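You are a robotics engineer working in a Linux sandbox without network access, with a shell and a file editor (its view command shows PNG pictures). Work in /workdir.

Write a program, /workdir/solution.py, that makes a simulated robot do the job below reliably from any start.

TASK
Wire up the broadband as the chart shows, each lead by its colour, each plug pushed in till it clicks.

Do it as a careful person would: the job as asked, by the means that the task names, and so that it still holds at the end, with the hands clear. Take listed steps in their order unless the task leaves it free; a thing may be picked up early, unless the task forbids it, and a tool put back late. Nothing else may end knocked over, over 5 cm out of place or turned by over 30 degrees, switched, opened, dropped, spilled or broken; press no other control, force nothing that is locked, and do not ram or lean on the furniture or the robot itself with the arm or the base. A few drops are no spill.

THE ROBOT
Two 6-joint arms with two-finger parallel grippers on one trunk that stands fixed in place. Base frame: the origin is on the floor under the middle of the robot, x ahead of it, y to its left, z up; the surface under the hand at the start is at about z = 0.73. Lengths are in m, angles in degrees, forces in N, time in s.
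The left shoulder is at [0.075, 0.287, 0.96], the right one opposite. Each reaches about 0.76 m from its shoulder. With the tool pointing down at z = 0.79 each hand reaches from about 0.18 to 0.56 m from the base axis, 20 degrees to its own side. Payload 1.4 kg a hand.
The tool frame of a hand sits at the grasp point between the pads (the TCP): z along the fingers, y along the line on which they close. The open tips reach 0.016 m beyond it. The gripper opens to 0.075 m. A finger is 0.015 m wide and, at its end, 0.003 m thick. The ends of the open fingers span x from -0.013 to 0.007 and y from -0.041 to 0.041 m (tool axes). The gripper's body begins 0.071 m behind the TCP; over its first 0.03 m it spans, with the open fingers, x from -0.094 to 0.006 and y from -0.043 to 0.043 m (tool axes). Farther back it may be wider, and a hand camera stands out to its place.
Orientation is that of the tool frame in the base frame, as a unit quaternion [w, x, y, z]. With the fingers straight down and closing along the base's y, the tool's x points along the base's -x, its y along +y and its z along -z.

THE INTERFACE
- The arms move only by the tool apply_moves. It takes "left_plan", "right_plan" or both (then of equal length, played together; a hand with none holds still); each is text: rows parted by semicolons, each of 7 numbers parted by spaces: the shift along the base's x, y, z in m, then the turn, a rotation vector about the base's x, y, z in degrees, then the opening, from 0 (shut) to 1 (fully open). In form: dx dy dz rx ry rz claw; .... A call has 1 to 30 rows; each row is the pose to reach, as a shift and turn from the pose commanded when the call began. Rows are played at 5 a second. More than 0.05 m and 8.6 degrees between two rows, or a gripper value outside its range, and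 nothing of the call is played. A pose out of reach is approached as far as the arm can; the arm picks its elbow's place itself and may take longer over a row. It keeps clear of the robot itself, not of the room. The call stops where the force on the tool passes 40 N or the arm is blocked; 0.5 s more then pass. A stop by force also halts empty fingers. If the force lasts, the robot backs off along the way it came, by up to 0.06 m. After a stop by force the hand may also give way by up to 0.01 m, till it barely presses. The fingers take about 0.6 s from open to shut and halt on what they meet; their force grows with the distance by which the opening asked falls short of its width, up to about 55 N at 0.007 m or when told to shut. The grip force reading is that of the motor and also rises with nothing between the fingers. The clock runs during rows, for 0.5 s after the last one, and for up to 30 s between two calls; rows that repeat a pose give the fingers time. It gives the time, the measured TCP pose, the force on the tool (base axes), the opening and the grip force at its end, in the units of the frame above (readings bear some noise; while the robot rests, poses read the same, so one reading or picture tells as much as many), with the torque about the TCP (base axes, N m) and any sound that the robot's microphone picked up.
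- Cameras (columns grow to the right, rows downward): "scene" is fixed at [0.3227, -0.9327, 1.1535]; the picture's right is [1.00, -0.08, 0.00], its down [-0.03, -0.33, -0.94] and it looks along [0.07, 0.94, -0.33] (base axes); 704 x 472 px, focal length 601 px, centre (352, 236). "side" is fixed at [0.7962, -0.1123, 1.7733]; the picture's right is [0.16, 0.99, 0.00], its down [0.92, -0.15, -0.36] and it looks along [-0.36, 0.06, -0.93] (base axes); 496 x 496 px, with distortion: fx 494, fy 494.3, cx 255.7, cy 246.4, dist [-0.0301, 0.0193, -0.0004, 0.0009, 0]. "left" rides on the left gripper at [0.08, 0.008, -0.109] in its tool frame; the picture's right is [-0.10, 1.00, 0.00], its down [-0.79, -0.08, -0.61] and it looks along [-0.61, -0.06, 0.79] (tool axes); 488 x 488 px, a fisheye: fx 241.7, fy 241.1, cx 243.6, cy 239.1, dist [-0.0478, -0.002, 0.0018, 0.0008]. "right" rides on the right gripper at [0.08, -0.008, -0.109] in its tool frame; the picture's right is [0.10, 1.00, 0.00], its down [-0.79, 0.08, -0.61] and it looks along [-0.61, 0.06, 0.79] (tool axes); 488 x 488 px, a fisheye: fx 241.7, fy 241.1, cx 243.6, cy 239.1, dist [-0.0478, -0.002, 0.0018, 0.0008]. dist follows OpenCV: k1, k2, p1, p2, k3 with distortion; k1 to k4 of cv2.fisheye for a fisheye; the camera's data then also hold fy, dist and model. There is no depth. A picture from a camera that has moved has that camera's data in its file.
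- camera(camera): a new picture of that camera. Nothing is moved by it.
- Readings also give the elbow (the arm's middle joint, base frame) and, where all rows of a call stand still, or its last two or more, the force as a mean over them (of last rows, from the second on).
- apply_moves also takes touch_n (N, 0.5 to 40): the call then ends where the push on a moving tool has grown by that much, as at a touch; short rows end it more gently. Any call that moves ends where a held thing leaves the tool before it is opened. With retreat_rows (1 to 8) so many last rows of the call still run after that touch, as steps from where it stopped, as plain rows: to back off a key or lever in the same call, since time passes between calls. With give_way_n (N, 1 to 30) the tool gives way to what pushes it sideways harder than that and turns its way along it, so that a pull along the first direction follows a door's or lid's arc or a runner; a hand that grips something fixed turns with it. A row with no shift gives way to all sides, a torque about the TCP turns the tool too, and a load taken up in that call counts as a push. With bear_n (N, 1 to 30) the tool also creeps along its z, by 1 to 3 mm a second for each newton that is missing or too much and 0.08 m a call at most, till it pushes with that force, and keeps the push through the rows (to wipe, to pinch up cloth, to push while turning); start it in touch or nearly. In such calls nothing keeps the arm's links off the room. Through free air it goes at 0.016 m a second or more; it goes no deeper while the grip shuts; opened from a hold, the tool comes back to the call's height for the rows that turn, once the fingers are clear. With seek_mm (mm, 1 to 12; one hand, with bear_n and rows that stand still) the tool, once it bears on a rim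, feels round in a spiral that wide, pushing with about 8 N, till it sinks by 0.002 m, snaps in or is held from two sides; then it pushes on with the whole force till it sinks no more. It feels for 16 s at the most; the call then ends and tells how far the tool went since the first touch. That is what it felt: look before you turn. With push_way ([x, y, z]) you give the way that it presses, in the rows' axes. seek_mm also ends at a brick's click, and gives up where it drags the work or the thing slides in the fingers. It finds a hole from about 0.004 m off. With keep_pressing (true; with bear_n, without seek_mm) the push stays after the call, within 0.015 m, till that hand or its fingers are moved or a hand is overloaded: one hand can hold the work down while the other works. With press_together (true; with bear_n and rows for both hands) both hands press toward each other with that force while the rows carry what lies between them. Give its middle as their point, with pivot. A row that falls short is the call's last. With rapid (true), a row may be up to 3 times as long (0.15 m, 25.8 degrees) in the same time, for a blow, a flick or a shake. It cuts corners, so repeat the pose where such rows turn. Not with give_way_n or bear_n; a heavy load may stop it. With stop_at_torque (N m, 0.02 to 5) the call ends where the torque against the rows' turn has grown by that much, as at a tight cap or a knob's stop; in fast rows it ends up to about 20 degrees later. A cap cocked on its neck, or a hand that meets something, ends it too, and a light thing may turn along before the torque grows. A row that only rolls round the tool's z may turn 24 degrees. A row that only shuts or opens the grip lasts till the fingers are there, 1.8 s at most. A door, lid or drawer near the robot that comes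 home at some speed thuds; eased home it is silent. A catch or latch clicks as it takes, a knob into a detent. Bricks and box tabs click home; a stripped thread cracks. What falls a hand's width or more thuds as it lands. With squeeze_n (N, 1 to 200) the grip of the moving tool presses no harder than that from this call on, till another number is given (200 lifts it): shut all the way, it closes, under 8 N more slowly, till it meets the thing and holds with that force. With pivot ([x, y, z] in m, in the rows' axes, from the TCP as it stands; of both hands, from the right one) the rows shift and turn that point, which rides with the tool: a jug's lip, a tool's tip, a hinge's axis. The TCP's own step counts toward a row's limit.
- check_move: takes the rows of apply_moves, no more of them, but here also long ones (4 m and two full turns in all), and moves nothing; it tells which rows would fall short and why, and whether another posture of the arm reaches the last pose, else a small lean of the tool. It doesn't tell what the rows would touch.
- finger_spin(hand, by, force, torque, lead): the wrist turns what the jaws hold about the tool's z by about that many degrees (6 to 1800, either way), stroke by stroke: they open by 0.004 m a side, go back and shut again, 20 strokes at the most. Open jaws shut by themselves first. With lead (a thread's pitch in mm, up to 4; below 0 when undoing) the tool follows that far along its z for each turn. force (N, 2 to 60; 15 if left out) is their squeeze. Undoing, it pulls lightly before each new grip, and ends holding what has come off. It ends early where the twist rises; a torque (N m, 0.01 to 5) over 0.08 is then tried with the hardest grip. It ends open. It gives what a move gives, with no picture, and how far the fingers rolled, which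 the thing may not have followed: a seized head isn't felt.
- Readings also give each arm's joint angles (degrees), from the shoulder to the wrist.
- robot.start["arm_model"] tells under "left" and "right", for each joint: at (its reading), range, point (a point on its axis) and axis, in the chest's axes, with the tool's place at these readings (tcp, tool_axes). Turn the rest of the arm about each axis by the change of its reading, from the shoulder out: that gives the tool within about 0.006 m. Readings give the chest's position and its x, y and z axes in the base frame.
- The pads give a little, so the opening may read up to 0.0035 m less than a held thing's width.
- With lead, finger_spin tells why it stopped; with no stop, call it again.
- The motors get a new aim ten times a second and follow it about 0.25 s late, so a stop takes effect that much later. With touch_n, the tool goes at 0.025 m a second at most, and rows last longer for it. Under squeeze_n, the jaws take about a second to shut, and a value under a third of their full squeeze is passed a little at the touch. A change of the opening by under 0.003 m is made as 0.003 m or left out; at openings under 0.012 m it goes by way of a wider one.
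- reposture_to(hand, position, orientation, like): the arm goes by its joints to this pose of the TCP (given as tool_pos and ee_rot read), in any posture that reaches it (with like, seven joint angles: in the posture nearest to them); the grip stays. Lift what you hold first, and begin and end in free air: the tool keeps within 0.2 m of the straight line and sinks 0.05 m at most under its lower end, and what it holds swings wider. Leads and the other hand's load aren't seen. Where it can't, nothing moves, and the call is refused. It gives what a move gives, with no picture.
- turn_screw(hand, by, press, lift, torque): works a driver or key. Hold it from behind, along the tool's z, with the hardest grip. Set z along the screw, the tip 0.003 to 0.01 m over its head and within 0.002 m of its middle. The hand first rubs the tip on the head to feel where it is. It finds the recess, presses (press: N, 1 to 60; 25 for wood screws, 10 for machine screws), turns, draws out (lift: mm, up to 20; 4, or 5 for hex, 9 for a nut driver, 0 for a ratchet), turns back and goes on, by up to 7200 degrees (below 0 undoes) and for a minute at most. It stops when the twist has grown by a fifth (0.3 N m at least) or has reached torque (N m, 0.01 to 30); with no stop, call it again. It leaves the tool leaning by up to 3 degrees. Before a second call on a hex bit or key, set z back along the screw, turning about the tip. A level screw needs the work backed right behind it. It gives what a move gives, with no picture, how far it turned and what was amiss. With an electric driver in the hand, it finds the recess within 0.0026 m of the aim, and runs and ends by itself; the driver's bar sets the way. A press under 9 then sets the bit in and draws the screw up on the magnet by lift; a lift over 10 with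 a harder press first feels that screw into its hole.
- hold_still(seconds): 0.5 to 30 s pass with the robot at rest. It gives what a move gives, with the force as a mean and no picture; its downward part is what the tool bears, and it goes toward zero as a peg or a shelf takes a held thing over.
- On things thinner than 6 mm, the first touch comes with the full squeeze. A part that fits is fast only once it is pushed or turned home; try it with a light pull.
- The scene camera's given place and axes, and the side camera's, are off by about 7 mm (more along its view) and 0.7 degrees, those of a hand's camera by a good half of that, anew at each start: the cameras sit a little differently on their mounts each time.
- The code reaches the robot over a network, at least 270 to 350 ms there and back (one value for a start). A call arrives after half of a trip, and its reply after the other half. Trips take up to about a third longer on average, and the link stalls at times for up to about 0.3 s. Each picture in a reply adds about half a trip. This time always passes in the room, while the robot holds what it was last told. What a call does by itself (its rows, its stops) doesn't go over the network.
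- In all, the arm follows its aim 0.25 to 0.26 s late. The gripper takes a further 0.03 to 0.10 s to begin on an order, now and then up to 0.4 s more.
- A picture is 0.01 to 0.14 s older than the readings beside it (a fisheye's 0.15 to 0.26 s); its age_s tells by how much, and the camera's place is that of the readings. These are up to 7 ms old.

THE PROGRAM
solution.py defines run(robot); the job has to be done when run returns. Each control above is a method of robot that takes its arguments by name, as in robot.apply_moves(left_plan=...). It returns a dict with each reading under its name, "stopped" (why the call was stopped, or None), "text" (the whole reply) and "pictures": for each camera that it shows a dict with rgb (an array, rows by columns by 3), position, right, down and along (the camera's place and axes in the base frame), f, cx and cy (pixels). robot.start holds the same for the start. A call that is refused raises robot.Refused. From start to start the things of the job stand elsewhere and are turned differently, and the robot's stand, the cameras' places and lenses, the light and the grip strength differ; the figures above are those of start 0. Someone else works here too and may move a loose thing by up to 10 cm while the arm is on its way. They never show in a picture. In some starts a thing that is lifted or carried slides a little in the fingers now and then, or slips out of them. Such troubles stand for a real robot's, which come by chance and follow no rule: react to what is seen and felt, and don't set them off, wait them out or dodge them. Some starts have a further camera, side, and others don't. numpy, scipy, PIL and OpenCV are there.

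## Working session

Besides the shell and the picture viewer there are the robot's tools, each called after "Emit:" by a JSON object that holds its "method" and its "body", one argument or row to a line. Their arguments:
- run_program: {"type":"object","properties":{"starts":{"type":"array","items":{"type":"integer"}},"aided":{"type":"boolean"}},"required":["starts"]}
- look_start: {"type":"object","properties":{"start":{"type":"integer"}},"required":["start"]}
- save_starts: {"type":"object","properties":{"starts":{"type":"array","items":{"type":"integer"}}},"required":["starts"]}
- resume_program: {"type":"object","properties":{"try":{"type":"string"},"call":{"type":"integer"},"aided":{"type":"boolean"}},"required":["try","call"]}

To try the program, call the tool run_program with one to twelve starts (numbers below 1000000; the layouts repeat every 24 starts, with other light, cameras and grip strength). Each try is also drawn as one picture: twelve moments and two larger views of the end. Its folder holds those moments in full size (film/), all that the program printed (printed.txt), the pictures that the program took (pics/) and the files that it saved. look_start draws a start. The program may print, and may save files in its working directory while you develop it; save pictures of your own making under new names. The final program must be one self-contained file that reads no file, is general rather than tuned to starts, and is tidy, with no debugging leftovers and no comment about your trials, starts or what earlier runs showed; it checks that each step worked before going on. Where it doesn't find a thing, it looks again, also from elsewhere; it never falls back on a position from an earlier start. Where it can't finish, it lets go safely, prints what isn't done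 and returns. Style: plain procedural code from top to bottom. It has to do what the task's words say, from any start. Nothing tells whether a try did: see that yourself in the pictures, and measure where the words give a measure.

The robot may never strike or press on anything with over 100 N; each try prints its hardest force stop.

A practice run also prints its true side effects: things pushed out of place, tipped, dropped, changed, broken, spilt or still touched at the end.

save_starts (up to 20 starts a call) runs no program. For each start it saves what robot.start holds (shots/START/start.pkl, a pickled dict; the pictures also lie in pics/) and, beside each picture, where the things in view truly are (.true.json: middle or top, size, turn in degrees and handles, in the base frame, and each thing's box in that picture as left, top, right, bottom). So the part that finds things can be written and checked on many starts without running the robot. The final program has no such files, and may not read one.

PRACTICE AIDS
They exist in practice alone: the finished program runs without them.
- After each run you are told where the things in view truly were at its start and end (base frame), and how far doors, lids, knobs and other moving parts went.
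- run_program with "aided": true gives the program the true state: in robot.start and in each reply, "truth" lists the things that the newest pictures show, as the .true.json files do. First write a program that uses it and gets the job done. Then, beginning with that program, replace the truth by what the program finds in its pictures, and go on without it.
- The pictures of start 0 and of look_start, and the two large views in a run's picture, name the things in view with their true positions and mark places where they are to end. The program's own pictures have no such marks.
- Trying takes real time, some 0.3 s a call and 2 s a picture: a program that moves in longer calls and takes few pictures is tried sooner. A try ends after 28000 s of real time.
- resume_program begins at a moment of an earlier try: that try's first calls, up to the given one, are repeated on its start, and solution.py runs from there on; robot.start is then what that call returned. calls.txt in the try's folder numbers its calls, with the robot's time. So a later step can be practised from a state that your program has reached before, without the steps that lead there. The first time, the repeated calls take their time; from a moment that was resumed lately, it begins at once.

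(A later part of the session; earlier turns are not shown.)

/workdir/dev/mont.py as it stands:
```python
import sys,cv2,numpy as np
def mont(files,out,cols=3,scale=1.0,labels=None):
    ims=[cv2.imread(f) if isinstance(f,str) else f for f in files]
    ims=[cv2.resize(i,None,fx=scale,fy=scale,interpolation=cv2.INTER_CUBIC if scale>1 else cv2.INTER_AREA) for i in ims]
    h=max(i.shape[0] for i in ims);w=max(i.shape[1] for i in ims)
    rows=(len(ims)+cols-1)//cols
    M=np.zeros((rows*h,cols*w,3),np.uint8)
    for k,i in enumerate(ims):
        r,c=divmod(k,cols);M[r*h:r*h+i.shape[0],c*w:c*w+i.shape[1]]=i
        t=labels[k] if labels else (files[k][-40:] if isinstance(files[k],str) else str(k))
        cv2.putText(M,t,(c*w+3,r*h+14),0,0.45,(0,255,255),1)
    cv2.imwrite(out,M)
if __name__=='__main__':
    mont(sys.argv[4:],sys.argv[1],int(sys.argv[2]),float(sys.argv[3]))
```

```bash
cd /workdir; ls -R runs/004_start4; head -30 runs/004_start4/printed.txt; cat runs/004_start4/calls.txt; python dev/mont.py view/a.png 2 2 runs/004_start4/pics/00[1-9]*.png runs/004_start4/pics/01*.png
```

```text
runs/004_start4:
calls.txt
film
film.png
log.pkl
pics
printed.txt
solution.py

runs/004_start4/film:
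00_0s.png
01_0s.png
02_6s.png
03_6s.png
04_6s.png
05_6s.png
06_12s.png
07_12s.png
08_12s.png
09_12s.png
10_12s.png
11_12s.png

runs/004_start4/pics:
000_left.json
000_left.png
000_right.json
000_right.png
000_scene.json
000_scene.png
000_side.json
000_side.png
003_left.json
003_left.png
007_right.json
007_right.png
010_left.json
010_left.png
014_right.json
014_right.png
/workdir/runs/004_start4 ['Refused', 'start']
check every row is in reach
1.9014313220977783 ['stopped', 'text', 'time_s', 'left_tool_pos', 'left_ee_rot', 'left_contact_force', 'left_torque', 'left_grip_width', 'left_grip_force', 'left_joint angles', 'left_elbow', 'right_tool_pos', 'right_ee_rot', 'right_contact_force', 'right_torque', 'right_grip_width', 'right_grip_force', 'right_joint angles', 'right_elbow', "left joints allow a turn about the tool's z of", 'chest position', 'chest axes', 'truth', 'pictures'] []
time_s: 2.8
left_tool_pos: [0.4006, 0.1985, 0.9006]
left_ee_rot: [0.26, 0.0, 0.966, 0.0]
left_contact_force: [-0.1, 0.3, -0.1]
left_torque: [-0.04, 0.04, -0.01]
left_grip_width: 0.075
left_grip_force: 0.0
left_joint angles: [19.0, 4.7, 0.0, 120.4, 26.2, 99.3, 16.5]
left_elbow: [0.0989, 0.2859, 1.2229]
right_tool_pos: [0.3066, -0.1302, 0.983]
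right_ee_rot: [-0.001, -0.002, 1.0, 0.003]
right_contact_force: [0.4, 0.7, 0.8]
right_torque: [0.06, -0.01, 0.01]
right_grip_width: 0.075
right_grip_force: 0.0
right_joint angles: [30.2, 14.1, 0.0, 88.1, 77.8, 89.7, 29.9]
right_elbow: [0.1329, -0.2579, 1.2158]
left joints allow a turn about the tool's z of: [140.0, -100.0]
chest position: [0.0001, 0.0001, 0.9601]
chest axes: [[1.0, 0.0, 0.0], [0.0, 1.0, 0.0], [0.0, 0.0, 1.0]]
3.019256114959717 ['stopped', 'text', 'taken', 'truth', 'pictures'] ['left']
check every row is in reach
1.751206398010254 ['stopped', 'text', 'time_s', 'left_tool_pos', 'left_ee_rot', 'left_contact_force', 'left_torque', 'left_grip_width', 'left_grip_force', 'left_joint angles', 'left_elbow', 'right_tool_pos', 'right_ee_rot', 'right_contact_force', 'right_torque', 'right_grip_width', 'right_grip_force', 'right_joint angles', 'right_elbow', "right joints allow a turn about the tool's z of", 'chest position', 'chest axes', 'truth', 'pictures'] []
time_s: 5.8
left_tool_pos: [0.4006, 0.1986, 0.9005]
left_ee_rot: [0.26, 0.0, 0.966, 0.0]
left_contact_force: [-1.3, -0.1, 1.5]
1 0.2 s check_move
2 2.8 s apply_moves
3 3.1 s camera
4 3.6 s check_move
5 5.8 s apply_moves
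6 6.2 s camera
7 6.6 s check_move
8 8.8 s apply_moves
9 9.2 s camera
10 9.7 s check_move
11 11.9 s apply_moves
12 12.2 s camera
```

View /workdir/runs/004_start4/film.png

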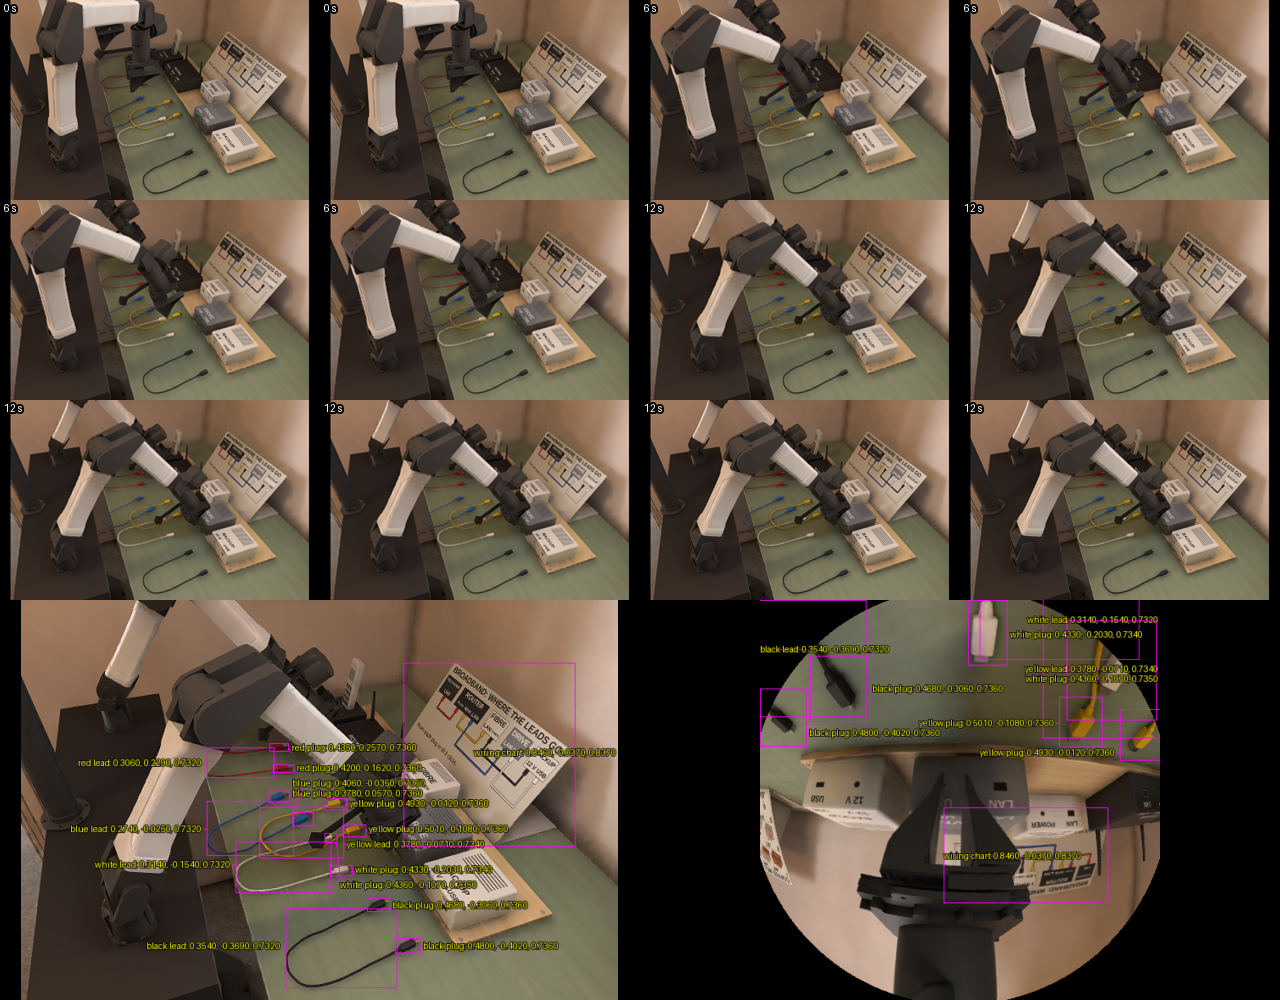

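View /workdir/view/a.png

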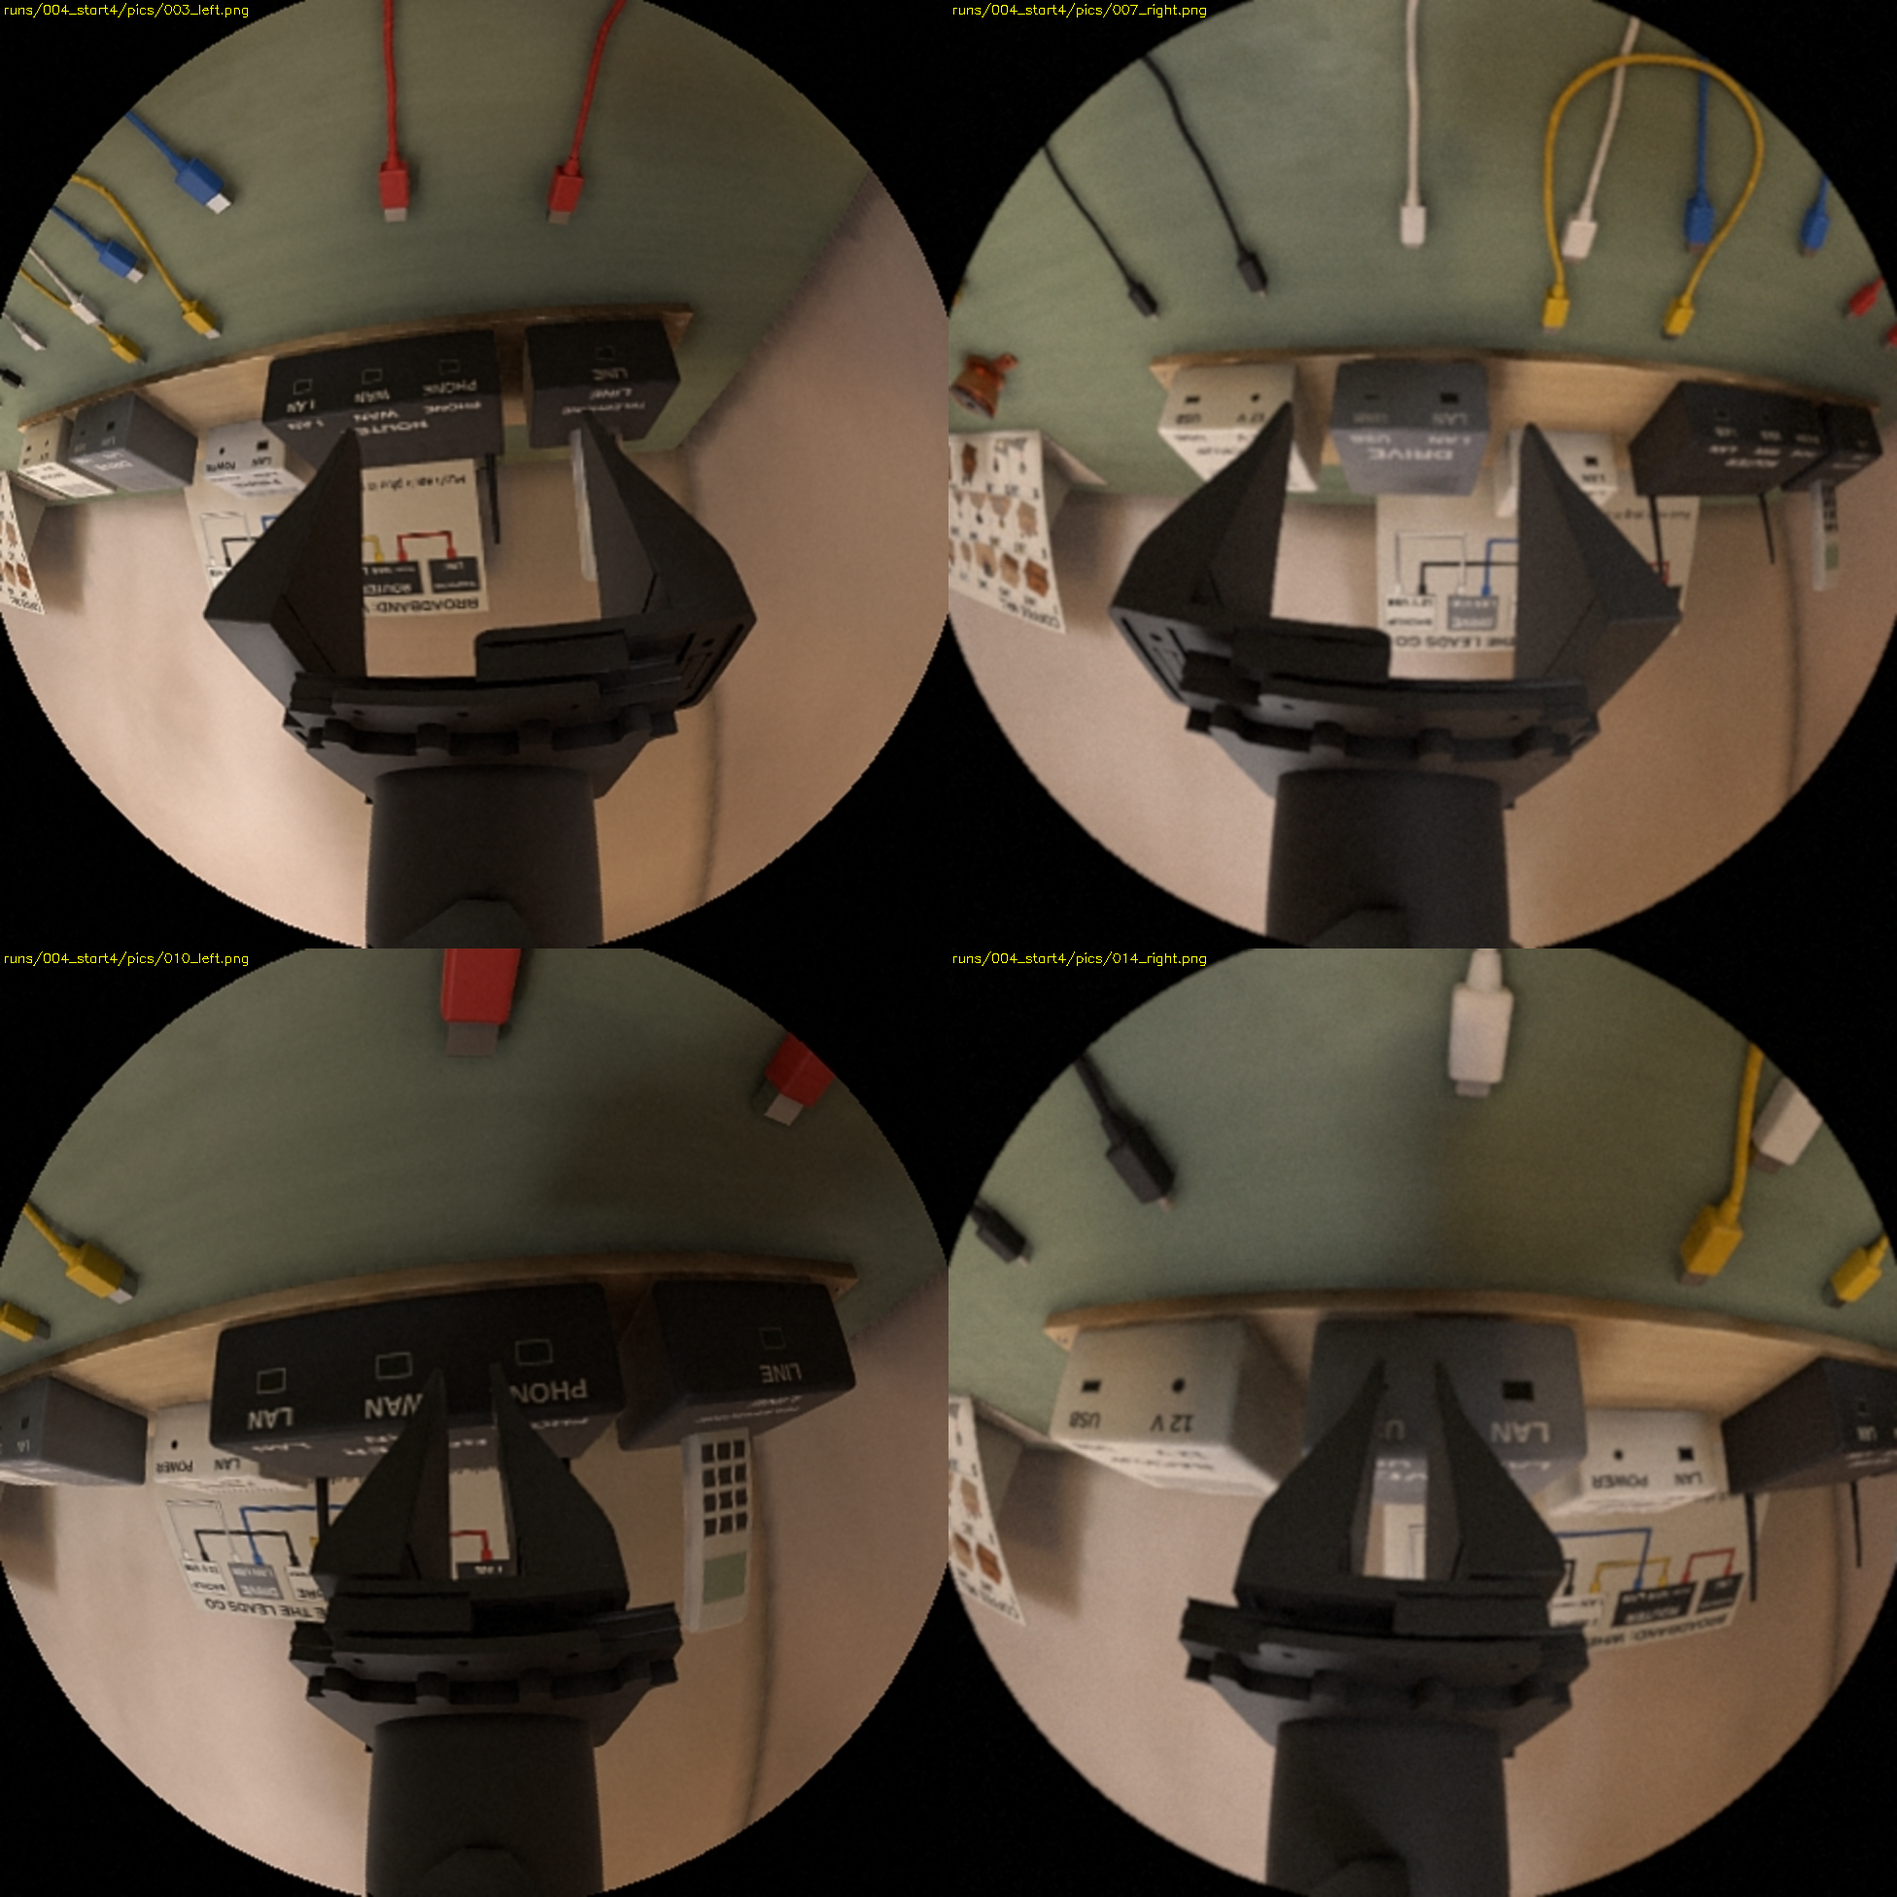

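```bash
cd /workdir; python - <<'E'
import pickle,numpy as np
from scipy.spatial.transform import Rotation as Rot
np.set_printoptions(precision=4,suppress=True,linewidth=200)
for s in range(24):
    st=pickle.load(open(f'shots/{s}/start.pkl','rb'))
    for h in ['left','right']:
        p=st['pictures'][h]
        w,x,y,z=st[h+'_ee_rot'];R=Rot.from_quat([x,y,z,w]).as_matrix()
        print(s,h,p['rgb'].shape,p['f'],p.get('fy'),p['cx'],p['cy'],p.get('dist'),p.get('model'),R.T@(p['position']-st[h+'_tool_pos']),R.T@p['along'],R.T@p['right'])
    print('      ',[(c,p['rgb'].shape[:2],p['f'],p.get('model'),p['position']) for c,p in st['pictures'].items() if c in('scene','side')])
E
python dev/mont.py view/a.png 4 1 shots/{1,2,3,5,6,7,8,9,10,11,16,23}/pics/000_right.png
```

```text
0 left (488, 488, 3) 241.7 241.1 243.6 239.1 [-0.0478 -0.002   0.0018  0.0008] fisheye [ 0.0802  0.0075 -0.1086] [-0.61   -0.0612  0.79  ] [-0.0982  0.9952  0.0013]
0 right (488, 488, 3) 241.7 241.1 243.6 239.1 [-0.0478 -0.002   0.0018  0.0008] fisheye [ 0.0799 -0.0083 -0.1094] [-0.61    0.0592  0.7902] [0.0976 0.9952 0.0008]
       [('scene', (472, 704), 601.2, None, array([ 0.3227, -0.9327,  1.1535])), ('side', (496, 496), 494.0, 'radial', array([ 0.7962, -0.1123,  1.7733]))]
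1 left (488, 488, 3) 241.7 241.1 243.6 239.1 [-0.0478 -0.002   0.0018  0.0008] fisheye [ 0.0801  0.0084 -0.1088] [-0.6096 -0.0583  0.7905] [-0.0961  0.9954 -0.0006]
1 right (488, 488, 3) 241.7 241.1 243.6 239.1 [-0.0478 -0.002   0.0018  0.0008] fisheye [ 0.0804 -0.0076 -0.1091] [-0.6086  0.0602  0.7912] [ 0.0978  0.9952 -0.0006]
       [('scene', (472, 704), 648.4, None, array([ 0.1001, -0.9091,  1.1088])), ('side', (496, 496), 539.1, 'radial', array([0.3038, 0.1574, 1.8132]))]
2 left (488, 488, 3) 241.7 241.1 243.6 239.1 [-0.0478 -0.002   0.0018  0.0008] fisheye [ 0.0805  0.0077 -0.1087] [-0.6086 -0.0597  0.7913] [-0.0966  0.9954  0.0009]
2 right (488, 488, 3) 241.7 241.1 243.6 239.1 [-0.0478 -0.002   0.0018  0.0008] fisheye [ 0.08   -0.008  -0.1093] [-0.6086  0.0595  0.7913] [0.0982 0.9951 0.0008]
       [('scene', (472, 704), 581.0, None, array([ 0.2205, -0.9436,  1.1469])), ('side', (496, 496), 418.9, 'radial', array([0.6445, 0.15  , 1.8   ]))]
3 left (488, 488, 3) 241.7 241.1 243.6 239.1 [-0.0478 -0.002   0.0018  0.0008] fisheye [ 0.0797  0.0073 -0.1092] [-0.6088 -0.0593  0.791 ] [-0.0975  0.9952 -0.0004]
3 right (488, 488, 3) 241.7 241.1 243.6 239.1 [-0.0478 -0.002   0.0018  0.0008] fisheye [ 0.0796 -0.0076 -0.1092] [-0.6095  0.058   0.7906] [0.096  0.9954 0.001 ]
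       [('scene', (472, 704), 608.1, None, array([ 0.285 , -0.5876,  1.6586])), ('side', (496, 496), 432.7, 'radial', array([0.2035, 0.1774, 1.8056]))]
4 left (488, 488, 3) 241.7 241.1 243.6 239.1 [-0.0478 -0.002   0.0018  0.0008] fisheye [ 0.0805  0.0083 -0.1088] [-0.61   -0.0608  0.7901] [-0.0973  0.9953  0.0015]
4 right (488, 488, 3) 241.7 241.1 243.6 239.1 [-0.0478 -0.002   0.0018  0.0008] fisheye [ 0.0805 -0.0081 -0.1092] [-0.61    0.0585  0.7903] [0.0989 0.9951 0.0027]
       [('scene', (472, 704), 564.0, None, array([ 0.1906, -0.7742,  1.4624])), ('side', (496, 496), 481.5, 'radial', array([ 0.7294, -0.0306,  1.8093]))]
5 left (488, 488, 3) 241.7 241.1 243.6 239.1 [-0.0478 -0.002   0.0018  0.0008] fisheye [ 0.0803  0.0076 -0.1087] [-0.6087 -0.0593  0.7911] [-0.0966  0.9954  0.0003]
5 right (488, 488, 3) 241.7 241.1 243.6 239.1 [-0.0478 -0.002   0.0018  0.0008] fisheye [ 0.0799 -0.008  -0.1095] [-0.6093  0.0605  0.7907] [0.099  0.9951 0.0002]
       [('scene', (472, 704), 566.9, None, array([ 0.2745, -0.7158,  1.5336])), ('side', (496, 496), 471.1, 'radial', array([0.7179, 0.0144, 1.8013]))]
6 left (488, 488, 3) 241.7 241.1 243.6 239.1 [-0.0478 -0.002   0.0018  0.0008] fisheye [ 0.0806  0.0077 -0.1089] [-0.6097 -0.0615  0.7903] [-0.0963  0.9953  0.0031]
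6 right (488, 488, 3) 241.7 241.1 243.6 239.1 [-0.0478 -0.002   0.0018  0.0008] fisheye [ 0.0804 -0.008  -0.1094] [-0.6097  0.0591  0.7904] [0.0974 0.9952 0.0008]
       [('scene', (472, 704), 556.3, None, array([ 0.3055, -0.8833,  1.2221])), ('side', (496, 496), 498.9, 'radial', array([0.5869, 0.075 , 1.8228]))]
7 left (488, 488, 3) 241.7 241.1 243.6 239.1 [-0.0478 -0.002   0.0018  0.0008] fisheye [ 0.0802  0.0083 -0.1086] [-0.6096 -0.0598  0.7904] [-0.0986  0.9951 -0.0007]
7 right (488, 488, 3) 241.7 241.1 243.6 239.1 [-0.0478 -0.002   0.0018  0.0008] fisheye [ 0.0803 -0.0075 -0.1094] [-0.6077  0.0592  0.7919] [0.0973 0.9953 0.0003]
       [('scene', (472, 704), 648.4, None, array([-0.8348, -1.2926,  2.0898])), ('side', (496, 496), 398.4, 'radial', array([0.569 , 0.1423, 1.8448]))]
8 left (488, 488, 3) 241.7 241.1 243.6 239.1 [-0.0478 -0.002   0.0018  0.0008] fisheye [ 0.0805  0.0074 -0.1088] [-0.6082 -0.0571  0.7917] [-0.0965  0.9954 -0.0025]
8 right (488, 488, 3) 241.7 241.1 243.6 239.1 [-0.0478 -0.002   0.0018  0.0008] fisheye [ 0.0797 -0.0079 -0.1091] [-0.6064  0.0597  0.7929] [ 0.0961  0.9953 -0.0014]
       [('scene', (472, 704), 648.4, None, array([ 0.0251, -1.0092,  1.6255])), ('side', (496, 496), 468.1, 'radial', array([ 0.6261, -0.0736,  1.8398]))]
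9 left (488, 488, 3) 241.7 241.1 243.6 239.1 [-0.0478 -0.002   0.0018  0.0008] fisheye [ 0.0797  0.0081 -0.1089] [-0.6104 -0.0598  0.7897] [-0.0985  0.9952 -0.0007]
9 right (488, 488, 3) 241.7 241.1 243.6 239.1 [-0.0478 -0.002   0.0018  0.0008] fisheye [ 0.0803 -0.0075 -0.1095] [-0.6107  0.0594  0.7896] [ 0.0964  0.9954 -0.0002]
       [('scene', (472, 704), 630.6, None, array([ 0.031 , -0.8485,  1.1119])), ('side', (496, 496), 479.3, 'radial', array([ 0.6692, -0.0812,  1.8104]))]
10 left (488, 488, 3) 241.7 241.1 243.6 239.1 [-0.0478 -0.002   0.0018  0.0008] fisheye [ 0.0804  0.0085 -0.1084] [-0.6104 -0.0582  0.79  ] [-0.0965  0.9953 -0.0013]
10 right (488, 488, 3) 241.7 241.1 243.6 239.1 [-0.0478 -0.002   0.0018  0.0008] fisheye [ 0.0806 -0.008  -0.1092] [-0.6095  0.0598  0.7906] [0.0979 0.9952 0.0002]
       [('scene', (472, 704), 648.4, None, array([ 0.0706, -0.8443,  1.0831])), ('side', (496, 496), 387.6, 'radial', array([0.2842, 0.1027, 1.862 ]))]
11 left (488, 488, 3) 241.7 241.1 243.6 239.1 [-0.0478 -0.002   0.0018  0.0008] fisheye [ 0.0807  0.0073 -0.1087] [-0.6094 -0.0594  0.7906] [-0.097   0.9953 -0.0001]
11 right (488, 488, 3) 241.7 241.1 243.6 239.1 [-0.0478 -0.002   0.0018  0.0008] fisheye [ 0.0801 -0.008  -0.1091] [-0.6093  0.0581  0.7908] [0.0963 0.9954 0.001 ]
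       [('scene', (472, 704), 518.2, None, array([ 0.2349, -0.8178,  1.3617])), ('side', (496, 496), 432.4, 'radial', array([ 0.6792, -0.1442,  1.8043]))]
12 left (488, 488, 3) 241.7 241.1 243.6 239.1 [-0.0478 -0.002   0.0018  0.0008] fisheye [ 0.0802  0.0081 -0.1088] [-0.6101 -0.0602  0.7901] [-0.0966  0.9953  0.0014]
12 right (488, 488, 3) 241.7 241.1 243.6 239.1 [-0.0478 -0.002   0.0018  0.0008] fisheye [ 0.0801 -0.0078 -0.1091] [-0.6102  0.0583  0.7901] [0.0974 0.9953 0.0017]
       [('scene', (472, 704), 579.6, None, array([ 0.3016, -0.9832,  1.1774])), ('side', (496, 496), 500.5, 'radial', array([ 0.7534, -0.1796,  1.7934]))]
13 left (488, 488, 3) 241.7 241.1 243.6 239.1 [-0.0478 -0.002   0.0018  0.0008] fisheye [ 0.08    0.0071 -0.1089] [-0.6094 -0.0578  0.7907] [-0.096   0.9953 -0.0013]
13 right (488, 488, 3) 241.7 241.1 243.6 239.1 [-0.0478 -0.002   0.0018  0.0008] fisheye [ 0.0798 -0.0081 -0.1096] [-0.6091  0.0587  0.7908] [0.0973 0.9952 0.0012]
       [('scene', (472, 704), 520.0, None, array([ 0.1296, -0.9089,  1.3814])), ('side', (496, 496), 436.7, 'radial', array([ 0.5848, -0.0127,  1.8582]))]
14 left (488, 488, 3) 241.7 241.1 243.6 239.1 [-0.0478 -0.002   0.0018  0.0008] fisheye [ 0.0799  0.0079 -0.1088] [-0.6084 -0.0602  0.7914] [-0.0981  0.9951  0.0002]
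14 right (488, 488, 3) 241.7 241.1 243.6 239.1 [-0.0478 -0.002   0.0018  0.0008] fisheye [ 0.0799 -0.0082 -0.1091] [-0.6087  0.061   0.791 ] [ 0.0989  0.9952 -0.0006]
       [('scene', (472, 704), 536.8, None, array([ 0.6069, -0.7712,  1.4638])), ('side', (496, 496), 441.8, 'radial', array([0.2476, 0.0532, 1.8382]))]
15 left (488, 488, 3) 241.7 241.1 243.6 239.1 [-0.0478 -0.002   0.0018  0.0008] fisheye [ 0.0807  0.0074 -0.1086] [-0.6095 -0.0591  0.7906] [-0.0973  0.9952 -0.0005]
15 right (488, 488, 3) 241.7 241.1 243.6 239.1 [-0.0478 -0.002   0.0018  0.0008] fisheye [ 0.0799 -0.0081 -0.109 ] [-0.609   0.0585  0.7911] [0.0968 0.9953 0.001 ]
       [('scene', (472, 704), 619.9, None, array([ 0.3024, -0.9754,  1.0704])), ('side', (496, 496), 651.5, 'radial', array([0.1567, 0.3772, 2.1048]))]
16 left (488, 488, 3) 241.7 241.1 243.6 239.1 [-0.0478 -0.002   0.0018  0.0008] fisheye [ 0.0804  0.0084 -0.1088] [-0.6097 -0.0607  0.7903] [-0.0962  0.9953  0.0022]
16 right (488, 488, 3) 241.7 241.1 243.6 239.1 [-0.0478 -0.002   0.0018  0.0008] fisheye [ 0.0807 -0.0077 -0.1094] [-0.6096  0.0588  0.7906] [0.0969 0.9952 0.0006]
       [('scene', (472, 704), 648.4, None, array([ 0.611 , -0.7355,  1.5261])), ('side', (496, 496), 472.5, 'radial', array([ 0.0809, -0.1168,  1.8439]))]
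17 left (488, 488, 3) 241.7 241.1 243.6 239.1 [-0.0478 -0.002   0.0018  0.0008] fisheye [ 0.0805  0.0077 -0.1088] [-0.6081 -0.0587  0.7917] [-0.0973  0.9952 -0.0009]
17 right (488, 488, 3) 241.7 241.1 243.6 239.1 [-0.0478 -0.002   0.0018  0.0008] fisheye [ 0.0802 -0.0083 -0.1091] [-0.6085  0.0601  0.7913] [ 0.0975  0.9952 -0.0006]
       [('scene', (472, 704), 561.4, None, array([ 0.1044, -0.8508,  1.4017])), ('side', (496, 496), 489.3, 'radial', array([ 0.6836, -0.2657,  1.7909]))]
18 left (488, 488, 3) 241.7 241.1 243.6 239.1 [-0.0478 -0.002   0.0018  0.0008] fisheye [ 0.0806  0.0079 -0.109 ] [-0.6102 -0.0607  0.7899] [-0.0993  0.995  -0.0004]
18 right (488, 488, 3) 241.7 241.1 243.6 239.1 [-0.0478 -0.002   0.0018  0.0008] fisheye [ 0.0803 -0.0076 -0.1093] [-0.6097  0.0593  0.7904] [ 0.0962  0.9954 -0.0006]
       [('scene', (472, 704), 562.0, None, array([ 0.1677, -0.787 ,  1.2601])), ('side', (496, 496), 651.5, 'radial', array([ 0.1363, -0.0022,  2.1638]))]
19 left (488, 488, 3) 241.7 241.1 243.6 239.1 [-0.0478 -0.002   0.0018  0.0008] fisheye [ 0.08    0.0081 -0.1088] [-0.6089 -0.0592  0.791 ] [-0.0962  0.9954  0.0004]
19 right (488, 488, 3) 241.7 241.1 243.6 239.1 [-0.0478 -0.002   0.0018  0.0008] fisheye [ 0.0803 -0.0074 -0.1094] [-0.6093  0.059   0.7907] [0.0976 0.9952 0.0008]
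       [('scene', (472, 704), 559.5, None, array([ 0.2528, -0.8961,  1.4493])), ('side', (496, 496), 466.5, 'radial', array([ 0.6297, -0.2687,  1.8284]))]
20 left (488, 488, 3) 241.7 241.1 243.6 239.1 [-0.0478 -0.002   0.0018  0.0008] fisheye [ 0.0803  0.0074 -0.1087] [-0.6095 -0.0611  0.7904] [-0.0974  0.9952  0.0019]
20 right (488, 488, 3) 241.7 241.1 243.6 239.1 [-0.0478 -0.002   0.0018  0.0008] fisheye [ 0.0799 -0.0079 -0.1091] [-0.6093  0.0588  0.7908] [0.0976 0.9952 0.0013]
       [('scene', (472, 704), 648.4, None, array([ 0.0271, -0.9314,  1.7195])), ('side', (496, 496), 411.2, 'radial', array([ 0.6142, -0.1492,  1.8189]))]
21 left (488, 488, 3) 241.7 241.1 243.6 239.1 [-0.0478 -0.002   0.0018  0.0008] fisheye [ 0.0804  0.0077 -0.109 ] [-0.6099 -0.0614  0.7901] [-0.0981  0.9952  0.0018]
21 right (488, 488, 3) 241.7 241.1 243.6 239.1 [-0.0478 -0.002   0.0018  0.0008] fisheye [ 0.08   -0.0082 -0.1091] [-0.6085  0.0601  0.7913] [ 0.0975  0.9953 -0.0006]
       [('scene', (472, 704), 531.5, None, array([ 0.1357, -0.7866,  1.3602])), ('side', (496, 496), 408.9, 'radial', array([ 0.6307, -0.2121,  1.8039]))]
22 left (488, 488, 3) 241.7 241.1 243.6 239.1 [-0.0478 -0.002   0.0018  0.0008] fisheye [ 0.0802  0.0083 -0.1087] [-0.6079 -0.0617  0.7917] [-0.0999  0.995   0.0007]
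22 right (488, 488, 3) 241.7 241.1 243.6 239.1 [-0.0478 -0.002   0.0018  0.0008] fisheye [ 0.0804 -0.0076 -0.1092] [-0.6081  0.0567  0.7918] [0.0945 0.9956 0.0013]
       [('scene', (472, 704), 527.5, None, array([ 0.2941, -0.7188,  1.5161])), ('side', (496, 496), 509.6, 'radial', array([0.7379, 0.1702, 1.7835]))]
23 left (488, 488, 3) 241.7 241.1 243.6 239.1 [-0.0478 -0.002   0.0018  0.0008] fisheye [ 0.0804  0.0084 -0.1087] [-0.6091 -0.0603  0.7908] [-0.0987  0.9951 -0.0002]
23 right (488, 488, 3) 241.7 241.1 243.6 239.1 [-0.0478 -0.002   0.0018  0.0008] fisheye [ 0.0805 -0.0077 -0.109 ] [-0.6083  0.0593  0.7914] [ 0.0961  0.9954 -0.0007]
       [('scene', (472, 704), 440.6, None, array([ 0.2817, -0.624 ,  1.63  ])), ('side', (496, 496), 330.6, 'radial', array([0.2821, 0.0375, 1.8684]))]
```

View /workdir/view/a.png

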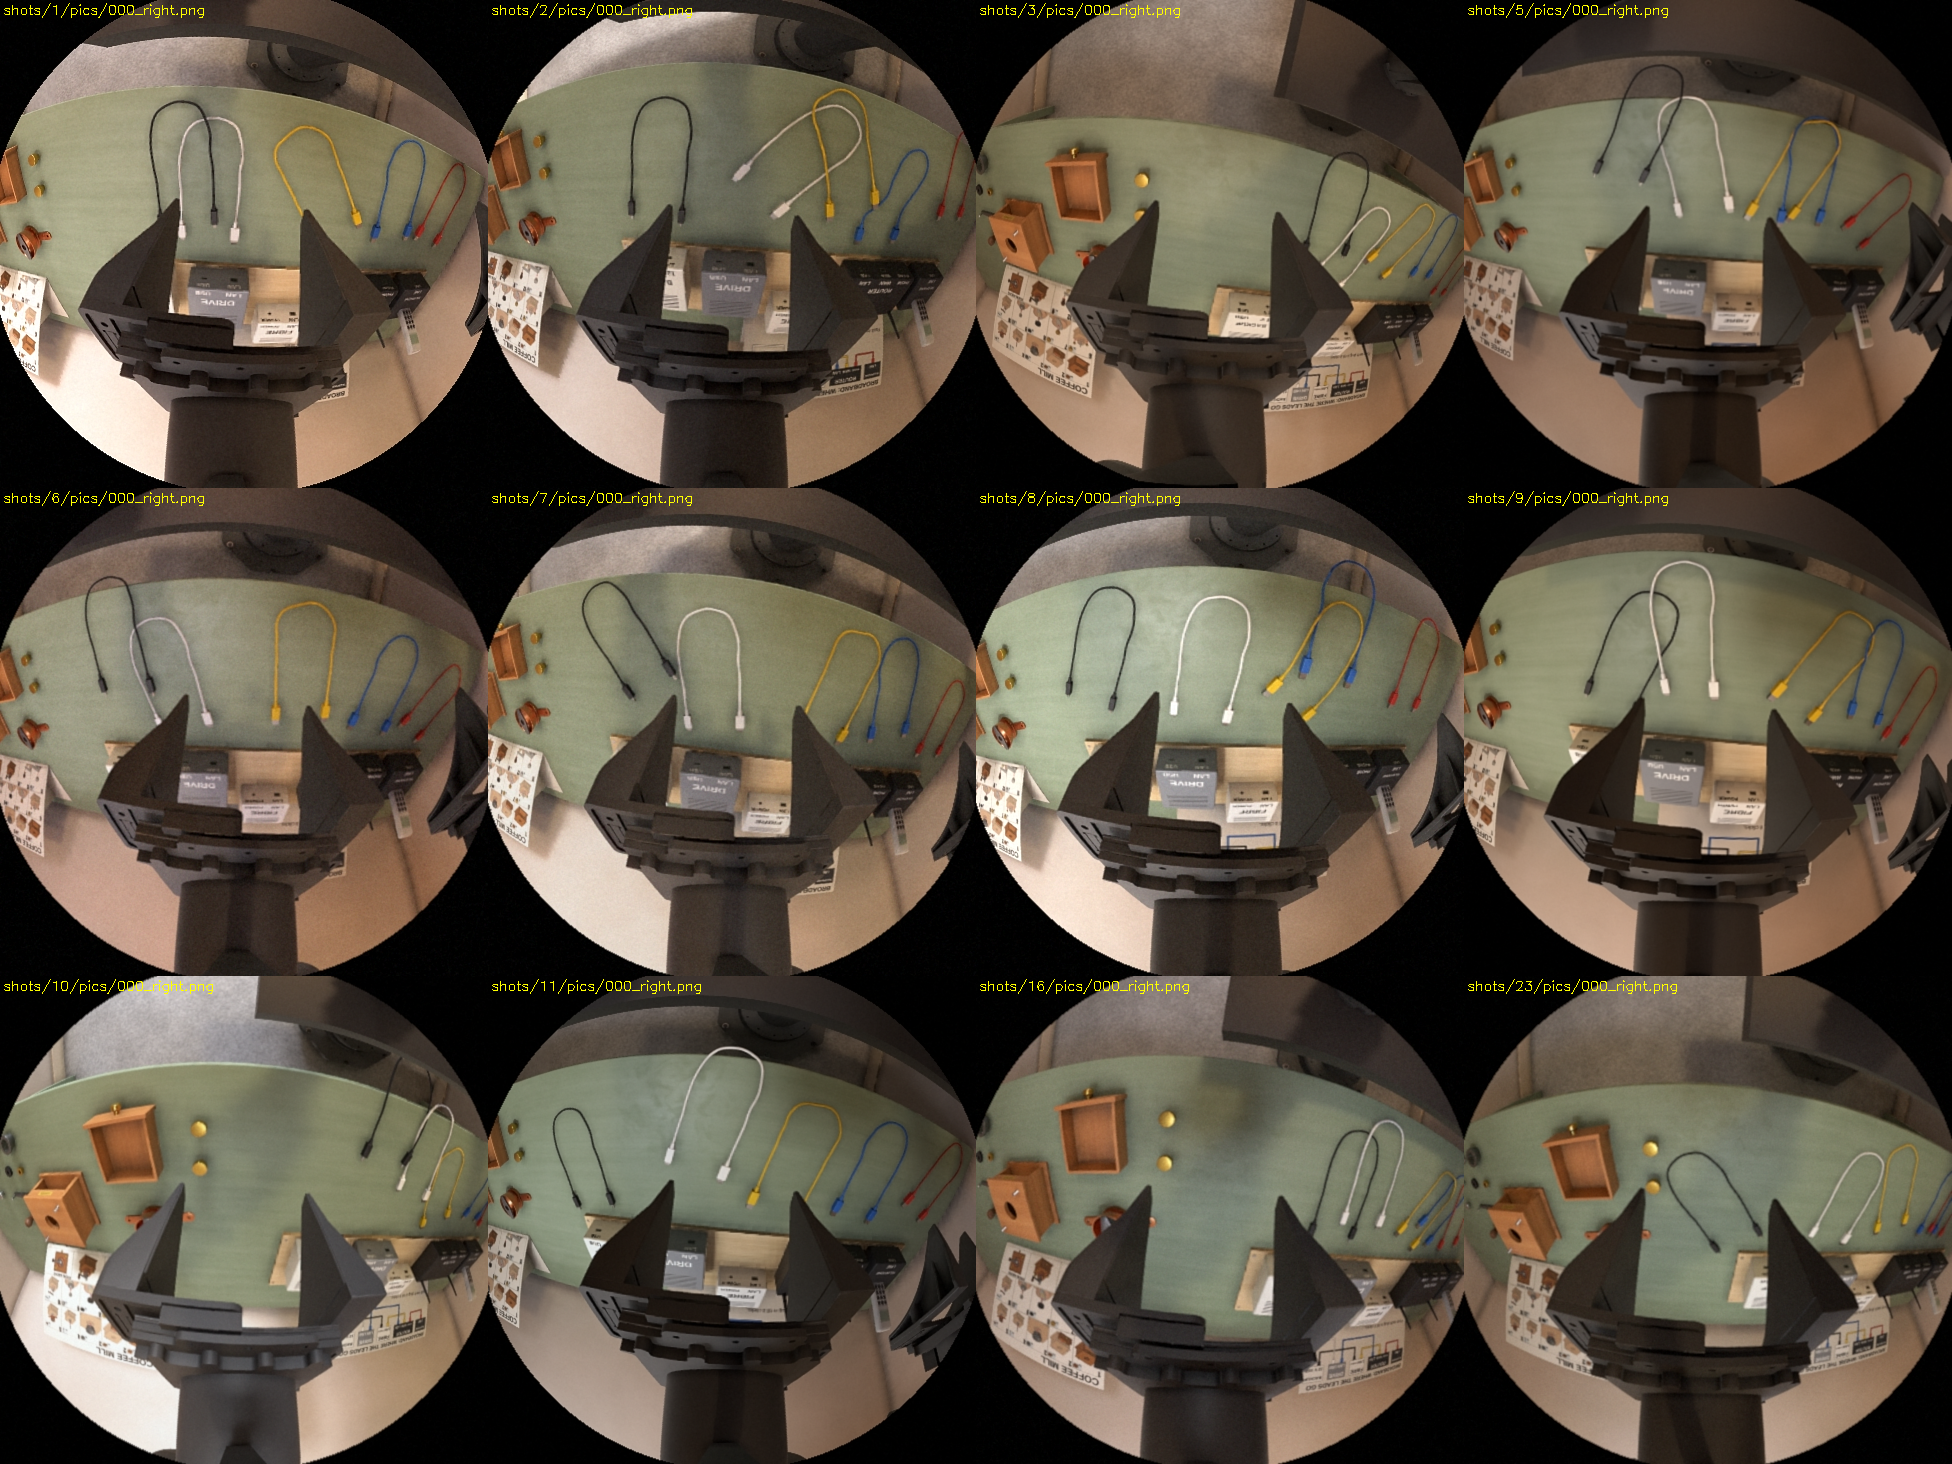

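```bash
cd /workdir; cat > dev/camlib.py <<'E'
import numpy as np, cv2, pickle, json
from scipy.spatial.transform import Rotation as Rot
np.set_printoptions(precision=4,suppress=True,linewidth=200)
def camT(p):
    R=np.array([p['right'],p['down'],p['along']],float).T
    u,_,v=np.linalg.svd(R);T=np.eye(4);T[:3,:3]=u@v;T[:3,3]=p['position'];return T
def projc(p,X):
    X=np.asarray(X,float)
    fy=p.get('fy',p['f'])
    if p.get('model')=='fisheye':
        r=np.hypot(X[...,0],X[...,1])+1e-12;th=np.arctan2(r,X[...,2]);k=p['dist'];t2=th*th
        s=th*(1+t2*(k[0]+t2*(k[1]+t2*(k[2]+t2*k[3]))))/r
        return np.stack([p['f']*s*X[...,0]+p['cx'],fy*s*X[...,1]+p['cy']],-1)
    x=X[...,0]/X[...,2];y=X[...,1]/X[...,2]
    if p.get('model')=='radial':
        k=p['dist'];r2=x*x+y*y;s=1+r2*(k[0]+r2*(k[1]+r2*k[4]))
        x,y=x*s+2*k[2]*x*y+k[3]*(r2+2*x*x),y*s+k[2]*(r2+2*y*y)+2*k[3]*x*y
    return np.stack([p['f']*x+p['cx'],fy*y+p['cy']],-1)
def proj(p,X,T=None):
    T=camT(p) if T is None else T
    return projc(p,(np.asarray(X,float)-T[:3,3])@T[:3,:3])
def rays(p,uv):
    uv=np.asarray(uv,float)
    x=(uv[...,0]-p['cx'])/p['f'];y=(uv[...,1]-p['cy'])/p.get('fy',p['f'])
    if p.get('model')=='fisheye':
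        r=np.hypot(x,y)+1e-12;th=r.copy();k=p['dist']
        for _ in range(8):
            t2=th*th;th=r/(1+t2*(k[0]+t2*(k[1]+t2*(k[2]+t2*k[3]))))
        return np.stack([np.sin(th)*x/r,np.sin(th)*y/r,np.cos(th)],-1)
    if p.get('model')=='radial':
        k=p['dist'];x0,y0=x,y
        for _ in range(8):
            r2=x*x+y*y;s=1+r2*(k[0]+r2*k[1]);x=x0/s;y=y0/s
    d=np.stack([x,y,np.ones_like(x)],-1);return d/np.linalg.norm(d,axis=-1,keepdims=True)
def samp(img,uv,interp=cv2.INTER_CUBIC):
    return cv2.remap(img,uv[...,0].astype('f4'),uv[...,1].astype('f4'),interp)
def ortho(p,z,x0,x1,y0,y1,res,T=None):
    xs=np.arange(x1,x0,-res);ys=np.arange(y1,y0,-res)
    X=np.stack(np.broadcast_arrays(xs[:,None],ys[None,:],z),-1)
    return samp(p['rgb'],proj(p,X,T))
def save(f,rgb): cv2.imwrite(f,np.clip(rgb,0,255).astype('u1')[...,::-1] if rgb.ndim==3 else np.clip(rgb,0,255).astype('u1'))
def toolT(r,h):
    w,x,y,z=r[h+'_ee_rot'];T=np.eye(4);T[:3,:3]=Rot.from_quat([x,y,z,w]).as_matrix();T[:3,3]=r[h+'_tool_pos'];return T
E
python - <<'E'
import sys;sys.path.insert(0,'dev')
from camlib import *
st=pickle.load(open('shots/4/start.pkl','rb'))
out=[]
for z in (0.74,0.79):
    im=ortho(st['pictures']['side'],z,0.5,0.9,-0.5,0.5,0.0005).copy()
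    for x in np.arange(0.5,0.9,0.05):
        v=int((0.9-x)/0.0005);cv2.line(im,(0,v),(2000,v),(255,0,255),1);cv2.putText(im,'%.2f'%x,(0,v),0,0.5,(255,255,0))
    for y in np.arange(-0.5,0.5,0.05):
        u=int((0.5-y)/0.0005);cv2.line(im,(u,0),(u,800),(255,0,255),1);cv2.putText(im,'%.2f'%y,(u,15),0,0.5,(255,255,0))
    out.append(im)
save('view/a.png',np.vstack(out))
E
```

```text
(no output)
```

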